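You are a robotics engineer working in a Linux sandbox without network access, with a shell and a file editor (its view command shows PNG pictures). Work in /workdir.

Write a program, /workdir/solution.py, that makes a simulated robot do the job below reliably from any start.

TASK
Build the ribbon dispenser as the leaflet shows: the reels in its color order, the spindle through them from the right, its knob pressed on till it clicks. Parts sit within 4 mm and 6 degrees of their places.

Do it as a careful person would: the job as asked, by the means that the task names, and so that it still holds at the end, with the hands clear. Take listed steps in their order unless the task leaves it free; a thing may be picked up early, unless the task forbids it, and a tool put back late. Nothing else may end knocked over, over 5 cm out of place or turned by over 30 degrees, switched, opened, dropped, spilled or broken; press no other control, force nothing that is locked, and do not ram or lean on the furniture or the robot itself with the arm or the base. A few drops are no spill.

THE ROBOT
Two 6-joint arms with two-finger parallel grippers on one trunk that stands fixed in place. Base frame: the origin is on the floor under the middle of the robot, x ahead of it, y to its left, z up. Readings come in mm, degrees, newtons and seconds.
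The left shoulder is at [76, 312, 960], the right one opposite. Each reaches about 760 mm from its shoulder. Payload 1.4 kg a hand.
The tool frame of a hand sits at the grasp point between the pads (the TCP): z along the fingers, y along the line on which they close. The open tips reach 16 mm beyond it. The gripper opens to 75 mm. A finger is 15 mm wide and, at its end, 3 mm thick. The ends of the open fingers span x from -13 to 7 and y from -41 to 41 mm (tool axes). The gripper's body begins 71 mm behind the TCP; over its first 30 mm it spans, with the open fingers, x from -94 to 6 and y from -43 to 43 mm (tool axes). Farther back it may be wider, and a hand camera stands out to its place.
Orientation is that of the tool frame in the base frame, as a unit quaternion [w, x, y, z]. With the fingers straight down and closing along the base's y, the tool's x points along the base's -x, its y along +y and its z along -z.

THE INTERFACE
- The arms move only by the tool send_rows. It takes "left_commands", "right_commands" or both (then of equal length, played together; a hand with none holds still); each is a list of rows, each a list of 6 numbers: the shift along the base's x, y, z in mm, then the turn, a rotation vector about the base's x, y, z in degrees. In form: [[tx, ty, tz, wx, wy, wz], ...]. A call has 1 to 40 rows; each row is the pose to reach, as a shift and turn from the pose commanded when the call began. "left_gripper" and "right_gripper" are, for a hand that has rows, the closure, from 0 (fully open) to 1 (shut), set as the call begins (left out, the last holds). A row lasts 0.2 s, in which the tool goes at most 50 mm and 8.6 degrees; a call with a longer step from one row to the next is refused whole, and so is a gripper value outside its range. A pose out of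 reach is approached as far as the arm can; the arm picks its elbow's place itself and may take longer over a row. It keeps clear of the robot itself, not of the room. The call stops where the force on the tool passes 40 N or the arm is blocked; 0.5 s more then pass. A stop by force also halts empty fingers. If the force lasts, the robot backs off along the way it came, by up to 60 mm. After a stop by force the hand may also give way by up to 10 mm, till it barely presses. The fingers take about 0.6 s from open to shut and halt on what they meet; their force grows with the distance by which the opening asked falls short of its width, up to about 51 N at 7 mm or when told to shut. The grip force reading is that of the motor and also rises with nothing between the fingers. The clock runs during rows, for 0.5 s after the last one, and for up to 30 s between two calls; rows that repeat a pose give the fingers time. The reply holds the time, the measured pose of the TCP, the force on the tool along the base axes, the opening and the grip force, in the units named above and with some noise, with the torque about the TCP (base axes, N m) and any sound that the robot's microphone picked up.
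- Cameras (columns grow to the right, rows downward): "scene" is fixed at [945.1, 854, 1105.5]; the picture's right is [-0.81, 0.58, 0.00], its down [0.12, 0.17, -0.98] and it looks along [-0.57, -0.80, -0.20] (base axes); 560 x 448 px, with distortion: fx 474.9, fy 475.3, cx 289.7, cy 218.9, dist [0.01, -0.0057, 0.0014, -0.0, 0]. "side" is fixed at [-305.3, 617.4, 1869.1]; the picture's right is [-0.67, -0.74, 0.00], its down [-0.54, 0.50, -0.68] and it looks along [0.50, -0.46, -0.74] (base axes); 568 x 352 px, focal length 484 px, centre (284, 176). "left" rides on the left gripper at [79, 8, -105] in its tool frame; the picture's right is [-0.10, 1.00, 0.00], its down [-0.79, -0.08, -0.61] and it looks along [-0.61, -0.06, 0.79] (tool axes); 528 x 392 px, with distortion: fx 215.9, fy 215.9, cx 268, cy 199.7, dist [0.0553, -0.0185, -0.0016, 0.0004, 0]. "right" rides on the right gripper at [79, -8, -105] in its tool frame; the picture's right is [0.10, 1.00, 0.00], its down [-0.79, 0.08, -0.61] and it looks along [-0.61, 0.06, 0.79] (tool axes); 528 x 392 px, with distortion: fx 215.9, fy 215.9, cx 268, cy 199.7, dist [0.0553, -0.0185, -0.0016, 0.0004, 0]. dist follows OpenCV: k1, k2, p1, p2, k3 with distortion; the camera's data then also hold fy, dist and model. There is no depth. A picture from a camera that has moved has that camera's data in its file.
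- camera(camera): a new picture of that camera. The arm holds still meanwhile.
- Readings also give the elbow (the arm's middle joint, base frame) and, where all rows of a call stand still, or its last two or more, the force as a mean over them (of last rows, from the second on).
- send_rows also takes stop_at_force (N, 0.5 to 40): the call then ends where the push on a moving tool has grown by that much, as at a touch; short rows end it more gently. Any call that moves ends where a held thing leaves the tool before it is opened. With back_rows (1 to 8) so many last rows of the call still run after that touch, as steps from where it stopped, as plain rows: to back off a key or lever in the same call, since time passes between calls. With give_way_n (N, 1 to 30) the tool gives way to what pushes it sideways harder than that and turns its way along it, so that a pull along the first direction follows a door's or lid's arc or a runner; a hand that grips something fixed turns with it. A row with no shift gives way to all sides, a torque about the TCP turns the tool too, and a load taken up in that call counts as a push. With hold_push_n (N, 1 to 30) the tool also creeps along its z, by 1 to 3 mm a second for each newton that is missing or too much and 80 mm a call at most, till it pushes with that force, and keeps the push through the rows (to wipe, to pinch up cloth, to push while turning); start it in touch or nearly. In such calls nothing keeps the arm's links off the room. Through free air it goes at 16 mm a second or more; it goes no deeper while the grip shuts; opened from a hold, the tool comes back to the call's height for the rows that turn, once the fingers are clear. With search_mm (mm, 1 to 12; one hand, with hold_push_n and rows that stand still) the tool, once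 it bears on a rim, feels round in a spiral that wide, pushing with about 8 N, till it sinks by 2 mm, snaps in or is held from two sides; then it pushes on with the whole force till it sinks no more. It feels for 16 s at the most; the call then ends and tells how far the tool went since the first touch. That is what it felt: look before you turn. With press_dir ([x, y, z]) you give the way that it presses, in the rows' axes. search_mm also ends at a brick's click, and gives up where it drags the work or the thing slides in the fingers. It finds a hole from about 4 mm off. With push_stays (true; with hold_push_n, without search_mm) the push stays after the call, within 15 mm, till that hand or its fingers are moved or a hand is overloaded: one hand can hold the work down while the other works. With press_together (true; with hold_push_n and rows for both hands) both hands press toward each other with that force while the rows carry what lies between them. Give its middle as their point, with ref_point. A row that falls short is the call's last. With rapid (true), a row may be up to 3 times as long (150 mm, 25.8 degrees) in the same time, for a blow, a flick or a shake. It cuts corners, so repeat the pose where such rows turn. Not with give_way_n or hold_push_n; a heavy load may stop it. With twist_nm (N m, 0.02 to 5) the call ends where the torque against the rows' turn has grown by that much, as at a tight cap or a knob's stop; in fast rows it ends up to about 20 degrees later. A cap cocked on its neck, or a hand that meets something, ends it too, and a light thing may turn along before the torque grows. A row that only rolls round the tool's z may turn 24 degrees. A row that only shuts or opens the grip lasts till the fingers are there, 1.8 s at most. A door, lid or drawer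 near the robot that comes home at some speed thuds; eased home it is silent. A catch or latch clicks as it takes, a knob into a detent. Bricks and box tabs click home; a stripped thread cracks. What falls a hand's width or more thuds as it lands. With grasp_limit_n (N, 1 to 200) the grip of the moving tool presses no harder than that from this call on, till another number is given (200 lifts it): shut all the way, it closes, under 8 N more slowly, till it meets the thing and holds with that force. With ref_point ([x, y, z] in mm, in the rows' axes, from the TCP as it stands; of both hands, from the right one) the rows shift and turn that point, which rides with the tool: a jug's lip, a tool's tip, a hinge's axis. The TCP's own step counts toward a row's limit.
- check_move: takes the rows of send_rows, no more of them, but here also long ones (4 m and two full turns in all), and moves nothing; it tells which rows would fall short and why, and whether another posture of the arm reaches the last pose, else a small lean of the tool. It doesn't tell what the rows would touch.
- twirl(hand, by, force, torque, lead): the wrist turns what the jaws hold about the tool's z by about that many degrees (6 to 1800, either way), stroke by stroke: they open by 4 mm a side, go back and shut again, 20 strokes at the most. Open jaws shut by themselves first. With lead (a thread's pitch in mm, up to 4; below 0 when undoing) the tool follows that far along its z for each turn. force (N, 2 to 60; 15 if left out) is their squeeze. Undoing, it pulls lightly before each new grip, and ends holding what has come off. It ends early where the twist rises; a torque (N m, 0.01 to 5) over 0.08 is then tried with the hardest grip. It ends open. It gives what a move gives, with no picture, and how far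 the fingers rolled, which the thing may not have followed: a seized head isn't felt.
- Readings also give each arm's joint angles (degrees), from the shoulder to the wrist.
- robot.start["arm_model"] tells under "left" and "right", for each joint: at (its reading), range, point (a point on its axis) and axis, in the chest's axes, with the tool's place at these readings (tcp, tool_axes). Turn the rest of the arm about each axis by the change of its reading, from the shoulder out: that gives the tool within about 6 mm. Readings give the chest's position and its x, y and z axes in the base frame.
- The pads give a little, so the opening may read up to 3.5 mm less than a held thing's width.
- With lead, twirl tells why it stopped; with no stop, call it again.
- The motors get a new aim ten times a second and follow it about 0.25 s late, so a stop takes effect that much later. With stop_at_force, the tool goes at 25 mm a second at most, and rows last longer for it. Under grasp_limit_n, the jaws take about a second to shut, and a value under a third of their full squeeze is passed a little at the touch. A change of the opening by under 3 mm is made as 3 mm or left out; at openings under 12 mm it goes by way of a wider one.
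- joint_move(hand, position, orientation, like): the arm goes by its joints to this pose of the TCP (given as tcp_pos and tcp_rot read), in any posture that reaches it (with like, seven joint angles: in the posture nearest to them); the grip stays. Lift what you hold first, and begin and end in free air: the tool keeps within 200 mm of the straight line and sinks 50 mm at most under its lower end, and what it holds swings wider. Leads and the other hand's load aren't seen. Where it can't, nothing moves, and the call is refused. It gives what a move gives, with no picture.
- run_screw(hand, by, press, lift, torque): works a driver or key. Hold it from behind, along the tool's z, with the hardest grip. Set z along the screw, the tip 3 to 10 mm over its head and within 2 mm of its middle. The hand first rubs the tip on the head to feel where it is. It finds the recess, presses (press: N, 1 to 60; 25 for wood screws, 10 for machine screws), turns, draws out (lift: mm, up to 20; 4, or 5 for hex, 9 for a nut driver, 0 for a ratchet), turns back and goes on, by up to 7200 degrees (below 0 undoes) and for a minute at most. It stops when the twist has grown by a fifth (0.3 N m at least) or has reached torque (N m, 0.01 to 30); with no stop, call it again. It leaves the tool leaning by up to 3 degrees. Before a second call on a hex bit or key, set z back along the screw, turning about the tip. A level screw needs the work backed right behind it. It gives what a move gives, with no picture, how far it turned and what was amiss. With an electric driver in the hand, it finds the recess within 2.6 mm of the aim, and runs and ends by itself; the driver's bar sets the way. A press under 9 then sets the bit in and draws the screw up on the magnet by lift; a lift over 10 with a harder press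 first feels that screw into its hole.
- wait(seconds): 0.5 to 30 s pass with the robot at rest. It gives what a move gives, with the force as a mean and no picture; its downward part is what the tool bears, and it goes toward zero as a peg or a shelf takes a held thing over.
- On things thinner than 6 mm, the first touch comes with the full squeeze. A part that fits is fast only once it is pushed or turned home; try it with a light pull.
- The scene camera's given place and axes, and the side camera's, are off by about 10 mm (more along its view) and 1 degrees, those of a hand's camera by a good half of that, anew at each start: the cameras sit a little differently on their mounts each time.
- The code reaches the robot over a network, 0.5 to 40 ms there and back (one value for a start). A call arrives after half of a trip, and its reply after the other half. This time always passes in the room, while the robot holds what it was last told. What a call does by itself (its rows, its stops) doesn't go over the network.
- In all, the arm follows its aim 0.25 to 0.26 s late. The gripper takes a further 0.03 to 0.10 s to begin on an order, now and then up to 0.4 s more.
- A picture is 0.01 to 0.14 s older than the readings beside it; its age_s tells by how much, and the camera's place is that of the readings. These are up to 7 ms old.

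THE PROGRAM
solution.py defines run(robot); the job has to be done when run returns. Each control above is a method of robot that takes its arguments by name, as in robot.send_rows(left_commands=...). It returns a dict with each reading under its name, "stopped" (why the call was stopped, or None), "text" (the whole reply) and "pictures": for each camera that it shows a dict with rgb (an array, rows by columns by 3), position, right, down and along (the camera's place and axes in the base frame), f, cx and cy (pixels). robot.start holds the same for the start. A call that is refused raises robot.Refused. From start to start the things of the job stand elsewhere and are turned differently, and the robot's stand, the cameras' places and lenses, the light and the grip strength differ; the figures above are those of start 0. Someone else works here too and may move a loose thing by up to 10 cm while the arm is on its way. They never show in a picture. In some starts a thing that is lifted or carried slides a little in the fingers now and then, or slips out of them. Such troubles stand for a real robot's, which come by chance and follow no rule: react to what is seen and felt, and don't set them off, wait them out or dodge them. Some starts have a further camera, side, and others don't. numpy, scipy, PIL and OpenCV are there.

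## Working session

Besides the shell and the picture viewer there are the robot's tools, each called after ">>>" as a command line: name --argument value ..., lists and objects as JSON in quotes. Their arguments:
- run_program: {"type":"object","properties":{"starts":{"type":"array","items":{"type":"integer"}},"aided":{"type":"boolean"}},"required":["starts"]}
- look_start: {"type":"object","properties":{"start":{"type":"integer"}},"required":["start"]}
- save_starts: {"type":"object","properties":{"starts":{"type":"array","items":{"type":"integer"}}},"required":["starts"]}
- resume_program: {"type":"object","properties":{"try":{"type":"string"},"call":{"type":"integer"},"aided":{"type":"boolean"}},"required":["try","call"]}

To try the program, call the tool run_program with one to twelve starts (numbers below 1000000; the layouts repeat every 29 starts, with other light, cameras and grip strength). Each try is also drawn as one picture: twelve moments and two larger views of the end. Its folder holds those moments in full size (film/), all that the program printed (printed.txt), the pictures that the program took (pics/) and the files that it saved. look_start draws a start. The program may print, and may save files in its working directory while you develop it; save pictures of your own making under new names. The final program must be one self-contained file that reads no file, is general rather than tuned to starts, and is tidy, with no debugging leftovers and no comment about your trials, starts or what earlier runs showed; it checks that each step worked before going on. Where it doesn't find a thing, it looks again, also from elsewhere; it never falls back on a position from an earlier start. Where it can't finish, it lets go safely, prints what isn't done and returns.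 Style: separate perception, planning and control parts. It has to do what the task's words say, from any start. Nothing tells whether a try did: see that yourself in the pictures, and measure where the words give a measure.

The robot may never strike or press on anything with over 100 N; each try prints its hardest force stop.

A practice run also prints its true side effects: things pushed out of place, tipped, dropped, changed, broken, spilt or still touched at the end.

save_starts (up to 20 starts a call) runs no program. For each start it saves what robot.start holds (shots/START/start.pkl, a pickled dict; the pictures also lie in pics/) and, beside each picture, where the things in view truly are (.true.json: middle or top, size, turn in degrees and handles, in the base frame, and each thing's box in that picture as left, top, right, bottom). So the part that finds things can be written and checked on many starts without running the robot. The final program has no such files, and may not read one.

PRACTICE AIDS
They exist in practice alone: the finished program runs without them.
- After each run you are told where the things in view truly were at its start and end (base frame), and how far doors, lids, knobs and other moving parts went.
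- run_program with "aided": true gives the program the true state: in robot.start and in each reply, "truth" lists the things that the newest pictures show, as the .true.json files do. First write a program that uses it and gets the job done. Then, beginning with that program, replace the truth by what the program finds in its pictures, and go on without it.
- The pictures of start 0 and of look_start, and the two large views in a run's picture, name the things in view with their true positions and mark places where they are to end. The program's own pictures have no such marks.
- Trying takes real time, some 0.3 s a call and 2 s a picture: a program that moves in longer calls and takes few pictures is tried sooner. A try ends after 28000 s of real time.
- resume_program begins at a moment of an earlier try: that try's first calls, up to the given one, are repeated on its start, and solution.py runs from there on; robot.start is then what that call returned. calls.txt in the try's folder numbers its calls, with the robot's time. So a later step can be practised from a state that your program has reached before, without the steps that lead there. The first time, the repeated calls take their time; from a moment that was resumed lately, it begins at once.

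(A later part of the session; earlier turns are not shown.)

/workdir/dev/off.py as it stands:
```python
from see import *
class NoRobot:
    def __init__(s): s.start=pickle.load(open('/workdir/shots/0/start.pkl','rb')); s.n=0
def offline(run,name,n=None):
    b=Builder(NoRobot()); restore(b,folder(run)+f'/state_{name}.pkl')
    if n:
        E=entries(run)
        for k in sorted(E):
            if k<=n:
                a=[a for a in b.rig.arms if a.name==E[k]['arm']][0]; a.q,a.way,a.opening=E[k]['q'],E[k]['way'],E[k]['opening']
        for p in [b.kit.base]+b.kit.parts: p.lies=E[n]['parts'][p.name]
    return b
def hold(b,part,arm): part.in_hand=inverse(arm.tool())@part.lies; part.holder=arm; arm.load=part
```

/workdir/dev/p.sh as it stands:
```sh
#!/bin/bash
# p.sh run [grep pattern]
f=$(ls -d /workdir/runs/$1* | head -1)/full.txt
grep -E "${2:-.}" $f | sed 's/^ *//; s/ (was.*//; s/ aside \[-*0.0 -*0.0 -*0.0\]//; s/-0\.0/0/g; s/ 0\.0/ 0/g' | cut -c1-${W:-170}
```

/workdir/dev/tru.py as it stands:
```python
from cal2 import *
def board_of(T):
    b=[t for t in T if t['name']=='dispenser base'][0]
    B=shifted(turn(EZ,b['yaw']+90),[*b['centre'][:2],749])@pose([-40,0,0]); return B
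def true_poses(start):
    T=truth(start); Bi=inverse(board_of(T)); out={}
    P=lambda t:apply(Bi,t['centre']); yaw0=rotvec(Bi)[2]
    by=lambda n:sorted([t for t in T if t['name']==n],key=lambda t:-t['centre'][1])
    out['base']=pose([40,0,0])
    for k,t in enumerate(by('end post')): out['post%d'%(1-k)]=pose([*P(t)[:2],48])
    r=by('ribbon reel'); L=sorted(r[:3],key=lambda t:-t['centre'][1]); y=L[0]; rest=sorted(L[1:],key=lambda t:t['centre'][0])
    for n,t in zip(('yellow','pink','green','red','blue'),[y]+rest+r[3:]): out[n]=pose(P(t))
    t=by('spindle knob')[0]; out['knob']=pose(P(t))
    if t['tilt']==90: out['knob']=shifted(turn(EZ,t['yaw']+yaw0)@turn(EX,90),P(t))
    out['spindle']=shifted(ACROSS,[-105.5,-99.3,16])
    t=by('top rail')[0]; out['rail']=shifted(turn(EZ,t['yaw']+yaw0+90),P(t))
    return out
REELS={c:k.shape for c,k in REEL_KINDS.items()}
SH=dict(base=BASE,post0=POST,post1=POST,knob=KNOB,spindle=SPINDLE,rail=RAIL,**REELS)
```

>>> run_program --starts '[66,100,59,60,61,62,63,65,69,70]' --aided true

```text
start 66: the program ran to its end; ended at 1643 s after 853 calls; force stops 0; side effects: none; picture: runs/042_start66/film.png
truly, at the start (base frame, mm): dispenser base middle [610.0, -91.0, 771.0], turned -90.0 degrees; end post middle [659.0, 110.0, 799.0], turned -90.0 degrees; end post middle [658.0, 190.0, 799.0], turned -90.0 degrees; ribbon reel middle [535.0, -290.0, 760.0], turned -133.0 degrees; ribbon reel middle [475.0, 256.0, 760.0], turned 52.0 degrees; ribbon reel middle [500.0, -479.0, 760.0], turned 177.0 degrees; ribbon reel middle [439.0, 111.0, 760.0], turned -124.0 degrees; ribbon reel middle [563.0, 159.0, 760.0], turned -122.0 degrees; reel spindle middle [465.0, -97.0, 765.0], turned -180.0 degrees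; top rail middle [723.0, -242.0, 755.0], turned -83.0 degrees; spindle knob middle [455.0, -343.0, 759.0], turned -135.0 degrees
truly, at the end (base frame, mm): dispenser base middle [610.0, -91.0, 771.0], turned -90.0 degrees; end post middle [611.0, -172.0, 805.0], turned -89.0 degrees; end post middle [609.0, -8.0, 805.0], turned -90.0 degrees; ribbon reel middle [610.0, -34.0, 802.0], turned 0.0 degrees; ribbon reel middle [610.0, -62.0, 802.0], turned 0.0 degrees; ribbon reel middle [610.0, -90.0, 802.0], turned -180.0 degrees; ribbon reel middle [610.0, -118.0, 802.0], turned -180.0 degrees; ribbon reel middle [611.0, -147.0, 802.0], turned -180.0 degrees; reel spindle middle [610.0, -94.0, 802.0], turned -180.0 degrees; top rail middle [610.0, -91.0, 849.0], turned -89.0 degrees; spindle knob middle [609.0, 9.0, 802.0], turned -180.0 degrees
top rail: the top rail comes no nearer its seat
calls 853 pictures 215 real 1466
seated: ['rig', 'lef', 'red', 'yel', 'blu', 'pin', 'gre', 'spi', 'kno', 'top']

start 100: the program ran to its end; ended at 1252 s after 665 calls; force stops 0; side effects: none; picture: runs/042_start100/film.png
truly, at the start (base frame, mm): dispenser base middle [605.0, -40.0, 771.0], turned -90.0 degrees; end post middle [655.0, 160.0, 799.0], turned -90.0 degrees; end post middle [655.0, 240.0, 799.0], turned -90.0 degrees; ribbon reel middle [565.0, -260.0, 760.0], turned 90.0 degrees; ribbon reel middle [501.0, 351.0, 760.0], turned 30.0 degrees; ribbon reel middle [523.0, -400.0, 760.0], turned 162.0 degrees; ribbon reel middle [475.0, 160.0, 760.0], turned -159.0 degrees; ribbon reel middle [578.0, 196.0, 760.0], turned 72.0 degrees; reel spindle middle [459.0, -45.0, 765.0], turned -180.0 degrees; top rail middle [640.0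, -301.0, 760.0], turned 82.0 degrees; spindle knob middle [496.0, -276.0, 759.0], turned 60.0 degrees; ribbon dispenser board middle [565.0, -40.0, 752.0], turned -90.0 degrees
truly, at the end (base frame, mm): dispenser base middle [605.0, -40.0, 771.0], turned -90.0 degrees; end post middle [605.0, -122.0, 805.0], turned -90.0 degrees; end post middle [605.0, 42.0, 805.0], turned -90.0 degrees; ribbon reel middle [605.0, 17.0, 802.0], turned -180.0 degrees; ribbon reel middle [605.0, -11.0, 802.0], turned 0.0 degrees; ribbon reel middle [605.0, -39.0, 802.0], turned -180.0 degrees; ribbon reel middle [605.0, -67.0, 803.0], turned -180.0 degrees; ribbon reel middle [605.0, -96.0, 802.0], turned 0.0 degrees; reel spindle middle [605.0, -43.0, 802.0], turned 180.0 degrees; top rail middle [605.0, -40.0, 849.0], turned 90.0 degrees; spindle knob middle [605.0, 59.0, 802.0], turned 0.0 degrees
knob: the knob is not where it was
calls 665 pictures 157 real 1139
seated: ['rig', 'lef', 'red', 'yel', 'blu', 'pin', 'gre', 'spi', 'kno', 'top']

start 59: the program ran to its end; ended at 1170 s after 623 calls; force stops 0; side effects: none; picture: runs/042_start59/film.png
truly, at the start (base frame, mm): dispenser base middle [498.0, 58.0, 771.0], turned -90.0 degrees; end post middle [547.0, 258.0, 799.0], turned -90.0 degrees; end post middle [546.0, 338.0, 799.0], turned -90.0 degrees; ribbon reel middle [425.0, -144.0, 760.0], turned -65.0 degrees; ribbon reel middle [388.0, 440.0, 760.0], turned -34.0 degrees; ribbon reel middle [396.0, -234.0, 760.0], turned -151.0 degrees; ribbon reel middle [367.0, 257.0, 760.0], turned -159.0 degrees; ribbon reel middle [452.0, 308.0, 760.0], turned -122.0 degrees; reel spindle middle [352.0, 52.0, 765.0], turned -180.0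 degrees; top rail middle [613.0, -251.0, 757.0], turned -169.0 degrees; spindle knob middle [355.0, -166.0, 759.0], turned 127.0 degrees
truly, at the end (base frame, mm): dispenser base middle [498.0, 58.0, 771.0], turned -90.0 degrees; end post middle [498.0, -24.0, 805.0], turned -90.0 degrees; end post middle [497.0, 140.0, 805.0], turned -90.0 degrees; ribbon reel middle [498.0, 115.0, 802.0], turned -180.0 degrees; ribbon reel middle [498.0, 86.0, 802.0], turned -180.0 degrees; ribbon reel middle [498.0, 59.0, 802.0], turned -180.0 degrees; ribbon reel middle [498.0, 31.0, 802.0], turned -180.0 degrees; ribbon reel middle [498.0, 3.0, 802.0], turned 0.0 degrees; reel spindle middle [498.0, 55.0, 802.0], turned -180.0 degrees; top rail middle [498.0, 59.0, 849.0], turned -90.0 degrees; spindle knob middle [497.0, 157.0, 802.0], turned -180.0 degrees
   [232] stopped in row 9 (right hand): the held thing left the tool; the commanded pose is now the measured one
blue reel: a move ended early (stopped in row 9 (right hand): the held thing left the tool; the commanded pose is now the measured one)
calls 623 pictures 141 real 1071
seated: ['rig', 'lef', 'red', 'yel', 'blu', 'pin', 'gre', 'spi', 'kno', 'top']

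start 60: the program ran to its end; ended at 1119 s after 594 calls; force stops 0; side effects: none; picture: runs/042_start60/film.png
truly, at the start (base frame, mm): dispenser base middle [555.0, 10.0, 771.0], turned -90.0 degrees; end post middle [605.0, 210.0, 799.0], turned -90.0 degrees; end post middle [605.0, 290.0, 799.0], turned -90.0 degrees; ribbon reel middle [499.0, -164.0, 760.0], turned 103.0 degrees; ribbon reel middle [425.0, 310.0, 760.0], turned 127.0 degrees; ribbon reel middle [518.0, -268.0, 760.0], turned -125.0 degrees; ribbon reel middle [468.0, 180.0, 760.0], turned 177.0 degrees; ribbon reel middle [510.0, 260.0, 760.0], turned -122.0 degrees; reel spindle middle [409.0, 4.0, 765.0], turned -180.0 degrees; top rail middle [711.0, -310.0, 753.0], turned -15.0 degrees; spindle knob middle [429.0, -200.0, 759.0], turned 107.0 degrees
truly, at the end (base frame, mm): dispenser base middle [555.0, 10.0, 771.0], turned -90.0 degrees; end post middle [555.0, -72.0, 805.0], turned -90.0 degrees; end post middle [555.0, 92.0, 805.0], turned -90.0 degrees; ribbon reel middle [555.0, 66.0, 802.0], turned 180.0 degrees; ribbon reel middle [555.0, 38.0, 802.0], turned 180.0 degrees; ribbon reel middle [555.0, 10.0, 802.0], turned 180.0 degrees; ribbon reel middle [555.0, -17.0, 802.0], turned 180.0 degrees; ribbon reel middle [555.0, -46.0, 802.0], turned 180.0 degrees; reel spindle middle [555.0, 6.0, 802.0], turned -180.0 degrees; top rail middle [555.0, 11.0, 849.0], turned 90.0 degrees; spindle knob middle [555.0, 109.0, 802.0], turned -180.0 degrees
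green reel: the green reel is 76 mm and 0 degrees from where it was
calls 594 pictures 139 real 1059
seated: ['rig', 'lef', 'red', 'yel', 'blu', 'pin', 'gre', 'spi', 'kno', 'top']

start 61: the program ran to its end; ended at 1069 s after 561 calls; force stops 0; side effects: none; picture: runs/042_start61/film.png
truly, at the start (base frame, mm): dispenser base middle [450.0, 60.0, 771.0], turned -89.0 degrees; end post middle [498.0, 260.0, 799.0], turned -89.0 degrees; end post middle [498.0, 340.0, 799.0], turned -89.0 degrees; ribbon reel middle [381.0, -146.0, 760.0], turned 167.0 degrees; ribbon reel middle [318.0, 373.0, 760.0], turned -102.0 degrees; ribbon reel middle [395.0, -341.0, 760.0], turned -80.0 degrees; ribbon reel middle [348.0, 218.0, 760.0], turned 66.0 degrees; ribbon reel middle [403.0, 309.0, 760.0], turned -121.0 degrees; reel spindle middle [305.0, 53.0, 765.0], turned -179.0 degrees; top rail middle [513.0, -272.0, 763.0], turned 86.0 degrees; spindle knob middle [268.0, -233.0, 759.0], turned -18.0 degrees; ribbon dispenser board middle [410.0, 60.0, 752.0], turned -89.0 degrees
truly, at the end (base frame, mm): dispenser base middle [450.0, 60.0, 771.0], turned -89.0 degrees; end post middle [451.0, -22.0, 805.0], turned -89.0 degrees; end post middle [449.0, 142.0, 805.0], turned -89.0 degrees; ribbon reel middle [450.0, 116.0, 802.0], turned -179.0 degrees; ribbon reel middle [450.0, 88.0, 802.0], turned 1.0 degrees; ribbon reel middle [450.0, 61.0, 802.0], turned 1.0 degrees; ribbon reel middle [451.0, 33.0, 802.0], turned 1.0 degrees; ribbon reel middle [451.0, 4.0, 802.0], turned -179.0 degrees; reel spindle middle [450.0, 57.0, 802.0], turned 1.0 degrees; top rail middle [450.0, 61.0, 849.0], turned 91.0 degrees; spindle knob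 middle [449.0, 159.0, 802.0], turned -179.0 degrees; ribbon dispenser board middle [410.0, 60.0, 752.0], turned -89.0 degrees
   [328] stopped in row 15 (right hand): the held thing left the tool; the commanded pose is now the measured one
green reel: a move ended early (stopped in row 15 (right hand): the held thing left the tool; the commanded pose is now the measured one)
calls 561 pictures 137 real 976
seated: ['rig', 'lef', 'red', 'yel', 'blu', 'pin', 'gre', 'spi', 'kno', 'top']

start 62: the program ran to its end; ended at 1060 s after 563 calls; force stops 0; side effects: none; picture: runs/042_start62/film.png
truly, at the start (base frame, mm): dispenser base middle [455.0, -40.0, 771.0], turned -90.0 degrees; end post middle [505.0, 160.0, 799.0], turned -90.0 degrees; end post middle [505.0, 240.0, 799.0], turned -90.0 degrees; ribbon reel middle [449.0, -210.0, 760.0], turned -136.0 degrees; ribbon reel middle [354.0, 330.0, 760.0], turned 29.0 degrees; ribbon reel middle [423.0, -390.0, 760.0], turned -61.0 degrees; ribbon reel middle [325.0, 160.0, 760.0], turned -159.0 degrees; ribbon reel middle [421.0, 189.0, 760.0], turned 112.0 degrees; reel spindle middle [309.0, -45.0, 765.0], turned -180.0 degrees; top rail middle [549.0, -350.0, 761.0], turned 70.0 degrees; spindle knob middle [334.0, -283.0, 759.0], turned 90.0 degrees; ribbon dispenser board middle [415.0, -40.0, 752.0], turned -90.0 degrees
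truly, at the end (base frame, mm): dispenser base middle [455.0, -40.0, 771.0], turned -90.0 degrees; end post middle [455.0, -122.0, 805.0], turned -90.0 degrees; end post middle [455.0, 42.0, 805.0], turned -90.0 degrees; ribbon reel middle [455.0, 16.0, 803.0], turned 180.0 degrees; ribbon reel middle [455.0, -11.0, 802.0], turned 180.0 degrees; ribbon reel middle [455.0, -40.0, 802.0], turned 0.0 degrees; ribbon reel middle [455.0, -68.0, 802.0], turned 180.0 degrees; ribbon reel middle [455.0, -95.0, 802.0], turned 180.0 degrees; reel spindle middle [455.0, -44.0, 802.0], turned 180.0 degrees; top rail middle [455.0, -39.0, 849.0], turned 90.0 degrees; spindle knob middle [455.0, 58.0, 802.0], turned 180.0 degrees
calls 563 pictures 135 real 973
seated: ['rig', 'lef', 'red', 'yel', 'blu', 'pin', 'gre', 'spi', 'kno', 'top']

start 63: the program ran to its end; ended at 1778 s after 986 calls; force stops 0; side effects: none; picture: runs/042_start63/film.png
truly, at the start (base frame, mm): dispenser base middle [455.0, 10.0, 771.0], turned -90.0 degrees; end post middle [505.0, 210.0, 799.0], turned -90.0 degrees; end post middle [505.0, 290.0, 799.0], turned -90.0 degrees; ribbon reel middle [403.0, -187.0, 760.0], turned 33.0 degrees; ribbon reel middle [341.0, 388.0, 760.0], turned -65.0 degrees; ribbon reel middle [398.0, -378.0, 760.0], turned 34.0 degrees; ribbon reel middle [299.0, 225.0, 760.0], turned 7.0 degrees; ribbon reel middle [410.0, 260.0, 760.0], turned -122.0 degrees; reel spindle middle [309.0, 5.0, 765.0], turned -180.0 degrees; top rail middle [586.0, -310.0, 758.0], turned -172.0 degrees; spindle knob middle [278.0, -223.0, 759.0], turned -18.0 degrees
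truly, at the end (base frame, mm): dispenser base middle [454.0, 9.0, 771.0], turned -89.0 degrees; end post middle [455.0, -73.0, 805.0], turned -90.0 degrees; end post middle [453.0, 91.0, 805.0], turned -89.0 degrees; ribbon reel middle [454.0, 65.0, 802.0], turned 1.0 degrees; ribbon reel middle [454.0, 37.0, 802.0], turned 1.0 degrees; ribbon reel middle [454.0, 9.0, 802.0], turned 1.0 degrees; ribbon reel middle [454.0, -18.0, 802.0], turned 1.0 degrees; ribbon reel middle [455.0, -47.0, 802.0], turned -179.0 degrees; reel spindle middle [454.0, 5.0, 802.0], turned -180.0 degrees; top rail middle [454.0, 9.0, 849.0], turned -89.0 degrees; spindle knob middle [453.0, 107.0, 802.0], turned -180.0 degrees
   [774] stopped in row 8 (right hand): the arm was blocked; the commanded pose is now the measured one
knob: the knob does not click
knob: the knob does not click
   [895] stopped in row 8 (right hand): the held thing left the tool; the commanded pose is now the measured one
top rail: a move ended early (stopped in row 8 (right hand): the held thing left the tool; the commanded pose is now the measured one)
   [919] heard: thud | stopped in row 9 (right hand): the held thing left the tool; the commanded pose is now the measured one
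top rail: a move ended early (stopped in row 9 (right hand): the held thing left the tool; the commanded pose is now the measured one)
calls 986 pictures 207 real 1709
seated: ['rig', 'lef', 'red', 'yel', 'blu', 'pin', 'gre', 'spi', 'kno', 'top']

start 65: the program ran to its end; ended at 1021 s after 549 calls; force stops 0; side effects: none; picture: runs/042_start65/film.png
truly, at the start (base frame, mm): dispenser base middle [509.0, -48.0, 771.0], turned -91.0 degrees; end post middle [561.0, 152.0, 799.0], turned -91.0 degrees; end post middle [562.0, 232.0, 799.0], turned -91.0 degrees; ribbon reel middle [466.0, -267.0, 760.0], turned 89.0 degrees; ribbon reel middle [410.0, 245.0, 760.0], turned 93.0 degrees; ribbon reel middle [495.0, -438.0, 760.0], turned 150.0 degrees; ribbon reel middle [331.0, 127.0, 760.0], turned -122.0 degrees; ribbon reel middle [466.0, 169.0, 760.0], turned 86.0 degrees; reel spindle middle [363.0, -52.0, 765.0], turned 179.0 degrees; top rail middle [620.0, -325.0, 755.0], turned 8.0 degrees; spindle knob middle [375.0, -377.0, 759.0], turned 124.0 degrees; ribbon dispenser board middle [469.0, -47.0, 752.0], turned -91.0 degrees
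truly, at the end (base frame, mm): dispenser base middle [509.0, -48.0, 771.0], turned -91.0 degrees; end post middle [508.0, -129.0, 805.0], turned -91.0 degrees; end post middle [509.0, 35.0, 805.0], turned -91.0 degrees; ribbon reel middle [509.0, 8.0, 802.0], turned -1.0 degrees; ribbon reel middle [509.0, -19.0, 802.0], turned 3.0 degrees; ribbon reel middle [509.0, -47.0, 802.0], turned 179.0 degrees; ribbon reel middle [508.0, -75.0, 802.0], turned -1.0 degrees; ribbon reel middle [508.0, -103.0, 802.0], turned -1.0 degrees; reel spindle middle [508.0, -51.0, 802.0], turned 179.0 degrees; top rail middle [508.0, -47.0, 849.0], turned 89.0 degrees; spindle knob middle [509.0, 52.0, 802.0], turned -1.0 degrees
calls 549 pictures 137 real 954
seated: ['rig', 'lef', 'red', 'yel', 'blu', 'pin', 'gre', 'spi', 'kno', 'top']

start 69: the program ran to its end; ended at 1052 s after 552 calls; force stops 0; side effects: none; picture: runs/042_start69/film.png
truly, at the start (base frame, mm): dispenser base middle [448.0, -42.0, 771.0], turned -89.0 degrees; end post middle [496.0, 158.0, 799.0], turned -89.0 degrees; end post middle [495.0, 238.0, 799.0], turned -89.0 degrees; ribbon reel middle [385.0, -267.0, 760.0], turned 166.0 degrees; ribbon reel middle [332.0, 292.0, 760.0], turned -176.0 degrees; ribbon reel middle [337.0, -378.0, 760.0], turned 164.0 degrees; ribbon reel middle [287.0, 152.0, 760.0], turned -160.0 degrees; ribbon reel middle [400.0, 207.0, 760.0], turned -121.0 degrees; reel spindle middle [302.0, -49.0, 765.0], turned -179.0 degrees; top rail middle [547.0, -353.0, 755.0], turned 2.0 degrees; spindle knob middle [300.0, -266.0, 759.0], turned -103.0 degrees; ribbon dispenser board middle [408.0, -43.0, 752.0], turned -89.0 degrees
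truly, at the end (base frame, mm): dispenser base middle [448.0, -42.0, 771.0], turned -89.0 degrees; end post middle [448.0, -124.0, 805.0], turned -89.0 degrees; end post middle [447.0, 40.0, 805.0], turned -90.0 degrees; ribbon reel middle [447.0, 15.0, 802.0], turned 1.0 degrees; ribbon reel middle [447.0, -14.0, 802.0], turned 1.0 degrees; ribbon reel middle [448.0, -41.0, 802.0], turned -179.0 degrees; ribbon reel middle [448.0, -69.0, 802.0], turned 1.0 degrees; ribbon reel middle [448.0, -97.0, 802.0], turned 1.0 degrees; reel spindle middle [447.0, -46.0, 802.0], turned -179.0 degrees; top rail middle [447.0, -42.0, 849.0], turned 91.0 degrees; spindle knob middle [446.0, 57.0, 802.0], turned 1.0 degrees
calls 552 pictures 132 real 964
seated: ['rig', 'lef', 'red', 'yel', 'blu', 'pin', 'gre', 'spi', 'kno', 'top']

start 70: the program ran to its end; ended at 1025 s after 532 calls; force stops 0; side effects: none; picture: runs/042_start70/film.png
truly, at the start (base frame, mm): dispenser base middle [505.0, -90.0, 771.0], turned -90.0 degrees; end post middle [555.0, 110.0, 799.0], turned -90.0 degrees; end post middle [555.0, 190.0, 799.0], turned -90.0 degrees; ribbon reel middle [530.0, -277.0, 760.0], turned -169.0 degrees; ribbon reel middle [375.0, 270.0, 760.0], turned 176.0 degrees; ribbon reel middle [457.0, -371.0, 760.0], turned 66.0 degrees; ribbon reel middle [324.0, 73.0, 760.0], turned -12.0 degrees; ribbon reel middle [460.0, 160.0, 760.0], turned -122.0 degrees; reel spindle middle [359.0, -95.0, 765.0], turned -180.0 degrees; top rail middle [639.0, -369.0, 756.0], turned -17.0 degrees; spindle knob middle [357.0, -305.0, 759.0], turned -168.0 degrees; ribbon dispenser board middle [465.0, -90.0, 752.0], turned -90.0 degrees
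truly, at the end (base frame, mm): dispenser base middle [505.0, -90.0, 771.0], turned -90.0 degrees; end post middle [505.0, -172.0, 805.0], turned -90.0 degrees; end post middle [505.0, -8.0, 805.0], turned -90.0 degrees; ribbon reel middle [505.0, -34.0, 802.0], turned -180.0 degrees; ribbon reel middle [505.0, -61.0, 802.0], turned 0.0 degrees; ribbon reel middle [505.0, -90.0, 803.0], turned 180.0 degrees; ribbon reel middle [505.0, -117.0, 803.0], turned -180.0 degrees; ribbon reel middle [505.0, -146.0, 802.0], turned 0.0 degrees; reel spindle middle [505.0, -93.0, 802.0], turned -180.0 degrees; top rail middle [505.0, -89.0, 849.0], turned 90.0 degrees; spindle knob middle [505.0, 9.0, 802.0], turned 0.0 degrees; ribbon dispenser board middle [465.0, -90.0, 752.0], turned -90.0 degrees
calls 532 pictures 134 real 959
seated: ['rig', 'lef', 'red', 'yel', 'blu', 'pin', 'gre', 'spi', 'kno', 'top']
```

```bash
cd /workdir && dev/p.sh 042_start63 | sed -n '/saved 7/,$p' | grep -v "aimed\|line ->" | cut -c1-190 | head -70; dev/p.sh 042_start66 | sed -n '/saved 8/,$p' | cut -c1-170 | head -50
```

```text
== saved 7 call 538 t 974 real 958
[547] PLAN knob: left w24 yaw-114 tilt45 direct cost 1.9  0.3s
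[557] grasped, opening 22.8
[567] measured tips [0.3 32.6 1.9] turn [0.2 0 -0.3] base [0.0 0.1 0]
[573] measured tips [0.4 32.6 2.0] turn [0.8 0 -0.5] base [-0.1 0 0]
[584] grasped, opening 22.5
[588] knob held moved [-0.1 0.3 0 -2.0 0 -1.6]
[588] measured tips [1.7 16.6 0.9] turn [-2.5 0 -1.2] base [0.2 0 0]
knob: the knob does not click
[612] PLAN knob: left w24 yaw-49 tilt57 direct cost 0  0.2s
[619] knob held moved [-0.1 1.7 0.1 -3.8 0 -3.5]
[619] measured tips [-0.5 32.7 1.2] turn [-4.0 0 -3.3] base [-0.6 -0.2 -0.1]
[626] measured tips [-0.8 32.6 1.5] turn [-5.0 0 -4.5] base [0.2 -0.1 0]
[630] spindle moved [2.0 1.3 -0.9 -0.7 0 0.7]
[632] spindle moved [-0.8 -4.4 -1.5 0 0 0]
[634] grasped, opening 22.5
[640] measured tips [1.8 16.2 0.5] turn [-1.7 0 1.8] base [0.5 0 0.1]
knob: the knob does not click
[662] PLAN knob: left w24 yaw-42 tilt56 direct cost 0  0.2s
[669] measured tips [-0.6 30.7 -0.1] turn [-0.6 0 -0.7] base [-0.5 0.1 -0.1]
[675] measured tips [-0.3 30.8 0.2] turn [-1.1 0 -0.9] base [0.2 0.1 0]
[679] spindle moved [0.3 -6.5 -1.3 -0.2 0 -0.1]
[681] spindle moved [0.7 9.7 1.4 0 0 0.1]
knob: the spindle is 10 mm and 0 degrees from where it was
[685] PLAN knob: left w24 yaw-43 tilt54 direct cost 0  0.3s
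[692] measured tips [0.8 32.4 -0.3] turn [-0.4 0 -0.4] base [-0.2 -0.1 -0.1]
[698] measured tips [0.8 32.2 0.3] turn [-0.8 0 -1.2] base [0.1 0.1 0.1]
[707] grasped, opening 22.5
[711] measured tips [2.2 17.0 0.4] turn [0.4 0 -0.6] base [0.6 -0.1 0]
[722] stopped in row 4 (right hand): the arm was blocked; the commanded pose is now the measured one
[725] stopped in row 8 (right hand): the arm was blocked; the commanded pose is now the measured one
knob: the knob does not click
[736] PLAN knob: left w24 yaw-40 tilt54 direct cost 0  0.2s
[743] measured tips [3.8 30.8 1.2] turn [0.3 0 -0.4] base [-0.7 -0.1 -0.1]
[749] measured tips [4.1 30.7 1.5] turn [0.4 0 -0.7] base [0.1 0.1 0.1]
[754] spindle moved [0.2 -2.2 -1.1 -0.2 0 -0.5]
[757] grasped, opening 22.5
[761] measured tips [1.8 15.2 0.1] turn [1.0 0 -0.8] base [0.4 0 0]
[771] stopped in row 4 (right hand): the arm was blocked; the commanded pose is now the measured one
[774] stopped in row 8 (right hand): the arm was blocked; the commanded pose is now the measured one
knob: the knob does not click
[785] PLAN knob: left w24 yaw-39 tilt54 direct cost 0  0.2s
[792] measured tips [1.0 31.2 0.5] turn [-0.5 0 -0.1] base [-0.5 0.1 -0.1]
[798] measured tips [1.3 31.1 0.8] turn [-0.2 0 -0.1] base [0.2 0 0.1]
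[805] spindle moved [0.2 -4.8 -0.2 -0.1 0 0]
[807] grasped, opening 22.6
[811] measured tips [1.9 14.6 0.2] turn [1.8 0 -1.5] base [0.4 0.1 0.1]
knob: the knob does not click
[833] PLAN knob: left w24 yaw-42 tilt53 direct cost 0  0.2s
[840] measured tips [1.4 31.9 0.1] turn [-0.9 0 -1.1] base [-1.7 -1.1 0.3]
[846] measured tips [1.4 31.8 0.3] turn [-0.8 0 -1.0] base [-0.1 0.1 0]
[854] grasped, opening 22.8
[858] measured tips [1.8 16.1 -0.3] turn [0.4 0 0.1] base [0.6 0.1 0.1]
[866] heard: snap
[875] SEATED knob tips [-0.4 -0.6 -0.5] turn [0.3 0 0] base [-0.6 -1.1 0.5]
== saved 8 call 875 t 1559 real 1568
[884] top rail moved [0.6 1.7 -0.6 1.0 0.2 -1.5]
[884] PLAN top rail: right w30 yaw-59 tilt13 direct cost 1.3  0.5s
[891] grasped, opening 28.9
[895] stopped in row 8 (right hand): the held thing left the tool; the commanded pose is now the measured one
top rail: a move ended early (stopped in row 8 (right hand): the held thing left the tool; the commanded pose is now the measured one)
[904] look right NOT located 0 00
[907] top rail moved [-31.9 8.2 -77.3 12.6 12.1 -3.8]
[907] PLAN top rail: right w30 yaw8 tilt34 direct cost 0  0.4s
[915] grasped, opening 29.0
[919] heard: thud | stopped in row 9 (right hand): the held thing left the tool; the commanded pose is now the measured one
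top rail: a move ended early (stopped in row 9 (right hand): the held thing left the tool; the commanded pose is now the measured one)
[928] look right NOT located 754 0.98
[931] look right NOT located 0 00
[931] top rail NOT SURE
== saved 8 call 622 t 1087 real 1099
[631] top rail moved [0.4 -0.2 0 0 0 -180.0]
[631] RAKE right from [151.9 -152.2 6.0] at [166.0 -251.3 3.5] [-0.1 1.0 0] 30.0 to [148.2 -122.5 6.0] turn 1
[647] RAKE right from [149.1 -122.4 6.0] at [169.3 -157.4 3.5] [-1.0 -0.1 0] 80.0 to [92.5 -130.7 6.0] turn -33
[663] top rail moved [48.3 8.3 0 0 0 -151.8]
[663] RAKE right from [140.7 -122.4 6.0] at [160.1 -194.0 3.5] [-1.0 -0.1 0] 90.0 to [102.1 -124.7 6.0] turn -41
[678] top rail moved [33.0 2.2 0 0 0 37.2]
[678] RAKE right from [135.0 -122.6 6.0] at [150.0 -192.3 3.5] [-1.0 0 0] 90.0 to [94.6 -122.6 6.0] turn -41
[694] top rail moved [34.3 0 0 0 0 37.3]
[694] RAKE right from [128.9 -122.6 6.0] at [139.5 -193.1 3.5] [-1.0 0.1 0] 80.0 to [93.4 -120.3 6.0] turn -36
[712] top rail moved [30.6 -2.2 0 0 0 -146.6]
[712] RAKE right from [124.0 -122.5 6.0] at [129.2 -208.3 3.5] [-1.0 0.1 0] 80.0 to [95.7 -119.2 6.0] turn -35
[730] top rail moved [23.5 -2.5 0 0 0 31.7]
[730] RAKE right from [119.2 -121.7 6.0] at [119.5 -207.7 3.5] [-1.0 0.2 0] 60.0 to [98.5 -118.1 6.0] turn -26
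[746] top rail moved [15.9 -2.6 0 0 0 -156.8]
[746] RAKE right from [114.4 -120.7 6.0] at [112.9 -194.8 3.5] [-1.0 0.2 0] 40.0 to [98.0 -116.9 6.0] turn -18
[762] top rail moved [10.6 -2.7 0 0 0 -165.6]
[762] RAKE right from [108.6 -119.6 6.0] at [98.9 -205.0 3.5] [-1.0 0.3 0] 30.0 to [98.5 -116.6 6.0] turn -13
top rail: the top rail comes no nearer its seat
[782] top rail moved [0 1.2 0 0 0 5.7]
[782] PLAN top rail: right w30 yaw66 tilt30 air to left w12 at [-100.0 8.5 109.1] cost 3.4  1.1s
[792] grasped, opening 29.2
[803] top rail held moved [0.7 -2.0 3.7 0.1 0.1 0]
[805] top rail hidden
[810] grasped, opening 11.2
[811] top rail hidden
[811] PLAN top rail: left w12 yaw-50 tilt57 direct cost 0  0.2s
[820] measured tips [-1.5 2.1 38.2 -1.1 2.1 39.8] turn [0.6 1.2 -0.1] base [-0.2 0.6 -0.1]
[822] aimed in 2, J2, hover 2.3 tips [0.3 -0.1 11.9 -0.4 -0.1 12.1] turn [0.1 -0.1 0.3]
[828] measured tips [1.3 0.3 14.3 -0.1 0.3 14.3] turn [0.0 0 0.5] base [0.0 0 0.1]
[829] aimed in 1, J2, hover 2.6 tips [0.1 -0.2 12.1 -0.2 -0.2 11.9] turn [-0.1 0.1 0.1]
[830] line -> tips [-0.3 0.4 0.1 -0.2 0.4 1.0] turn [0.3 0.4 0] F [0.4 -0.6 -0.3]
[831] line -> tips [0.0 -0.4 -0.3 0.1 -0.4 -0.1] turn [0.1 0.1 0] F [-0.5 0 -0.8]
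[836] SEATED top rail tips [-0.4 0.2 0.5 -0.2 0.2 0.9] turn [0.1 0.1 -0.1] base [0.1 -0.5 0.3]
== saved 9 call 836 t 1600 real 1444
[845] knob hidden
[845] REVIEW 0.1/0.6/0.3 0.1/0.4/0.2 0.1/0.4/0.8 -0.1/0.4/0.7 0/0.5/0.5 -0.1/0.2/0.6 -0.2/0.4/0.3 -1.0/0.4/0.0 0/0.7/1.2 0.1/0.6/0.0
calls 853 pictures 215 real 1466
```

```bash
cd /workdir && dev/p.sh 042_start63 | sed -n '/saved 7/,$p' | awk -F'[][]' '($2>=586 && $2<=612) || ($2>=709 && $2<=736) || ($2>=809 && $2<=833)|| ($2>=856 && $2<=870)' | cut -c1-190; grep -n "def \|wrap(" dev/drive.py | cut -c1-150
```

```text
[587] aimed in 2, J1, hover 4.7 tips [-0.3 11.0 0.4] turn [-0.4 0 0.4]
[588] knob held moved [-0.1 0.3 0 -2.0 0 -1.6]
[588] measured tips [1.7 16.6 0.9] turn [-2.5 0 -1.2] base [0.2 0 0]
[591] aimed in 3, J1, hover 5.0 tips [0 11.0 0.1] turn [-2.2 0 -0.9]
[592] line -> tips [0.7 6.4 -2.4] turn [0.4 0 0.6] F [-1.0 2.5 -0.4]
[593] line -> tips [3.4 1.0 -3.5] turn [0.8 0 1.9] F [-1.1 4.3 0.6]
[612] line -> tips [1.5 26.6 -2.1] turn [0.3 0 1.3] F [-0.7 -1.2 -0.1]
[612] PLAN knob: left w24 yaw-49 tilt57 direct cost 0  0.2s
[710] aimed in 2, J1, hover 5.8 tips [-0.2 11.0 -0.1] turn [0.8 0 -0.7]
[711] measured tips [2.2 17.0 0.4] turn [0.4 0 -0.6] base [0.6 -0.1 0]
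[712] aimed in 1, J1, hover 5.0 tips [0 11.0 0.1] turn [0.5 0 -0.3]
[713] line -> tips [-1.3 0.6 1.6] turn [0.1 0 -0.2] F [-1.6 0.3 -0.3]
[722] stopped in row 4 (right hand): the arm was blocked; the commanded pose is now the measured one
[725] stopped in row 8 (right hand): the arm was blocked; the commanded pose is now the measured one
[736] line -> tips [0.0 25.1 2.3] turn [-0.1 0 -1.0] F [1.1 -0.2 -2.5]
[736] PLAN knob: left w24 yaw-40 tilt54 direct cost 0  0.2s
[810] aimed in 2, J1, hover 4.4 tips [0 11.0 -0.1] turn [1.6 0 -1.5]
[811] measured tips [1.9 14.6 0.2] turn [1.8 0 -1.5] base [0.4 0.1 0.1]
[818] aimed in 7, J1, hover 4.9 tips [0.1 11.0 -0.1] turn [0 0 0.4]
[819] line -> tips [0.9 2.4 0.2] turn [0.3 0 0] F [-0.9 1.2 -0.1]
[833] line -> tips [-2.8 26.5 2.2] turn [-0.7 0 -1.7] F [1.2 -0.3 -1.4]
[833] PLAN knob: left w24 yaw-42 tilt53 direct cost 0  0.2s
[857] aimed in 2, J1, hover 5.4 tips [-0.4 11.0 -0.3] turn [0.7 0 -0.5]
[858] measured tips [1.8 16.1 -0.3] turn [0.4 0 0.1] base [0.6 0.1 0.1]
[859] aimed in 1, J1, hover 5.6 tips [-0.4 11.0 -0.2] turn [0.2 0 0.7]
[860] line -> tips [0.3 1.1 0.2] turn [0.0 0 0] F [-1.4 0.6 0.3]
[866] heard: snap
8:    def __init__(s,robot): s._r=robot; s.n=0; s.last=robot.start; s.truth=robot.start.get('truth'); s.texts=[]
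9:    def __getattr__(s,k):
12:        def f(**kw):
21:def state(b):
24:def save(b,name): pickle.dump(state(b),open(f'state_{name}.pkl','wb')); print('== saved',name,'call',b.rig.robot.n,'t %.0f'%b.rig.robot.last['t'],'
25:def restore(b,path):
32:def f1(v): return '['+' '.join('%.1f'%x for x in np.ravel(v))+']'
33:def wrap(cls,name,after=None,before=None):
36:    def new(self,*a,**k):
42:def desc(T):
44:def rel(kit,part):
48:def instrument(level=1):
49:    def looked(w,p,pre,arm):
53:    wrap(Watch,'look',looked,lambda w,arm:arm.model.camera(arm.q,arm.way))
54:    def upd(w,r,pre,part,pictures,*a,**k):
61:    for n in('follow','search'): wrap(Watch,n,upd,lambda w,part,*a,**k:part.pose)
62:    def planned(t,r,pre,*a):
64:    wrap(Raking,'plan',lambda t,r,pre:print('[%d] RAKE'%t.planner.rig.robot.n,r[1].name,'from',f1(origin(r[0].before)),'at',f1(r[0].place),f1(r[0].
65:    wrap(Transfer,"plan",planned,lambda t,*a:time.time())
66:    wrap(Seater,'measure',lambda s,r,pre,arms,*ps,**k:print('   [%d] measured'%s.rig.robot.n,rel(s.kit,arms[0].load),'base',f1(difference(s.kit.bas
67:    def lined(arm,r,pre,path,free=True):
69:    wrap(Arm,'follow',lined)
70:    wrap(Arm,'follow',lambda a,r,pre,path,free=True:MOVES.append(dict(pre,name=a.name,n=a.rig.robot.n,path=np.array(path),end=a.q,free=free,load=bo
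71:    def aimed_(s,r,pre,part,mouth,aside):
74:    wrap(Seater,'aim',aimed_,lambda s,*a:s.rig.robot.n)
75:    wrap(Handler,'grasp',lambda h,r,pre,part,arm,g,**k:print('   [%d] grasped, opening %.1f'%(h.rig.robot.n,arm.opening)))
76:    wrap(Scout,'review',lambda s,r,pre:print('[%d] REVIEW'%s.rig.robot.n,' '.join('%.1f/%.1f/%.1f'%s.kit.progress(p) for p in s.kit.parts if p.seat
77:    def checked(s,r,pre,part,eyes,*a): print('[%d] %s %s'%(s.rig.robot.n,'SEATED' if part.seated else 'NOT SEEN SEATED',part.name),rel(s.kit,part),
78:    wrap(Seater,'check',checked)
82:def start(robot,resume=None,level=1):
86:def finish():
88:def guarded(f):
89:    def run(robot):
```

```bash
cd /workdir && sed -n 7,24p dev/drive.py | cut -c1-260; sed -n 82,96p dev/drive.py | cut -c1-260; ls runs/042_start63; cat dev/blk.py
```

```text
class Counting:
    def __init__(s,robot): s._r=robot; s.n=0; s.last=robot.start; s.truth=robot.start.get('truth'); s.texts=[]
    def __getattr__(s,k):
        v=getattr(s._r,k)
        if k in('start','Refused') or not callable(v): return v
        def f(**kw):
            s.n+=1; r=v(**kw)
            if 't' in r: s.last=r
            if r.get('truth'): s.truth=r['truth']
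            tx=r.get('text','')
            odd=[l for l in tx.split('\n') if l and not l.startswith(('t:','left_','right_','chest','Picture','picture','left joints allow','right joints allow')) and 'stops so far' not in l]
            if odd and k!='camera' and tx!='every row is in reach': print('   [%d] %s'%(s.n,' | '.join(odd)[:260]))
            return r
        return f
def state(b):
    return dict(n=b.rig.robot.n,arms=[{k:v for k,v in vars(a).items() if k not in('rig','load')} for a in b.rig.arms],
        parts=[dict({k:v for k,v in vars(p).items() if k not in('kind','shape','holder','seat')},holder=p.holder.name if p.holder else None) for p in [b.kit.base]+b.kit.parts])
def save(b,name): pickle.dump(state(b),open(f'state_{name}.pkl','wb')); print('== saved',name,'call',b.rig.robot.n,'t %.0f'%b.rig.robot.last['t'],'real %.0f'%(time.time()-T0),flush=True)
def start(robot,resume=None,level=1):
    instrument(level); b=Builder(Counting(robot)); B.append(b)
    if resume: restore(b,resume)
    return b
def finish():
    pickle.dump(LOG,open('log.pkl','wb')); pickle.dump(MOVES,open('moves.pkl','wb')); print('calls',B[0].rig.robot.n,'pictures',len(LOG),'real %.0f'%(time.time()-T0))
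def guarded(f):
    def run(robot):
        real=sys.stdout; sys.stdout=open('full.txt','w',buffering=1)
        try: f(robot)
        except Exception: print(''.join(traceback.format_exc().splitlines(True)[-5:]))
        finally:
            finish(); sys.stdout.close(); sys.stdout=real
            L=open('full.txt').read().splitlines(); import re
            keep=[l for l in L if re.match(r'[a-zA-Z]',l) or 'stopped' in l]
calls.txt
film
film.png
full.txt
log.pkl
moves.pkl
pics
printed.txt
solution.py
state_0.pkl
state_1.pkl
state_2.pkl
state_3.pkl
state_4.pkl
state_5.pkl
state_6.pkl
state_7.pkl
state_8.pkl
state_9.pkl
state_survey.pkl
from off import *
R=[]
for d in sorted(sum([glob.glob(f'/workdir/runs/{r}_*') for r in sys.argv[1:]],[])):
    out=[]
    for m in pickle.load(open(d+'/moves.pkl','rb')):
        s=SIDES[m['name']]; e=difference(chain(s,m['end'])[6],chain(s,m['path'][-1])[6]); j=m['end']-m['path'][-1]
        if m['free'] and m['n']>40: R.append([norm(e[:3]),norm(e[3:]),*abs(j)])
        if m['n']>40 and (norm(e[:3])>(9 if m['free'] else 13) or norm(e[3:])>3): out.append('%d%s%s%s %.0fmm %.0f°'%(m['n'],m['name'][0],'' if m['free'] else '*','L'*m['load'],norm(e[:3]),norm(e[3:])))
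    if out: print(d.split('/')[-1],' | '.join(out[:9]))
print(np.percentile(R,[50,90,99,99.7],axis=0))
```

```bash
cd /workdir && grep camera runs/042_start63/calls.txt | awk '$1>560 && $1<870 {printf $1" "}'; AT='[0,0,-10]' S=260 C=4 python3 dev/see.py 042_start63 knob,spindle 40 588 711 811 858 567 573 792 798
```

```text
566 567 568 572 573 578 580 588 618 619 620 625 626 630 632 640 668 669 670 674 675 679 681 691 692 693 697 698 703 705 711 742 743 744 748 749 754 756 761 791 792 793 797 798 803 805 811 839 840 841 845 846 851 853 858 
```

View /workdir/view/a.png

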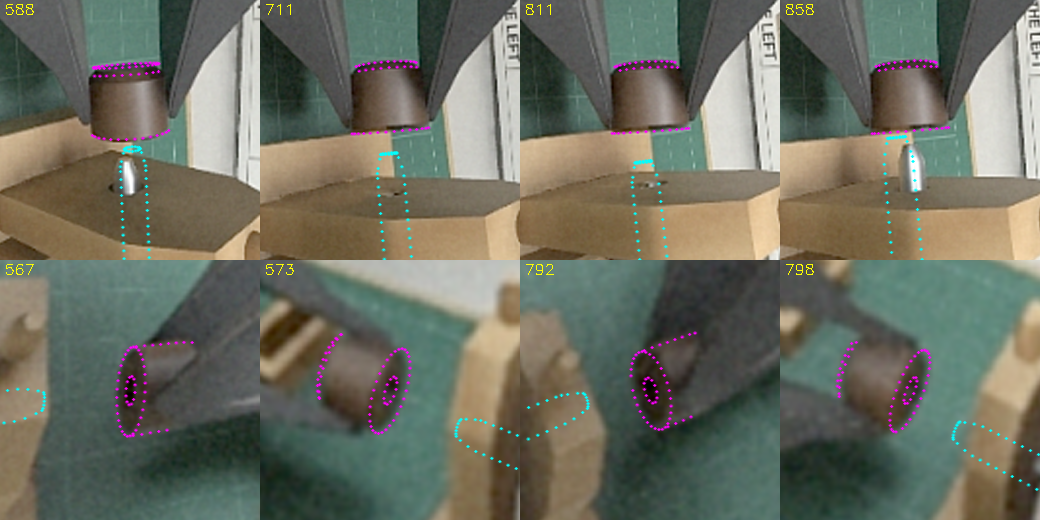

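```bash
cd /workdir && S=260 C=4 python3 dev/see.py 042_start63 spindle,right 45 578 580 630 632 679 681 703 705 754 756 803 805 851 853
```

```text
(no output)
```

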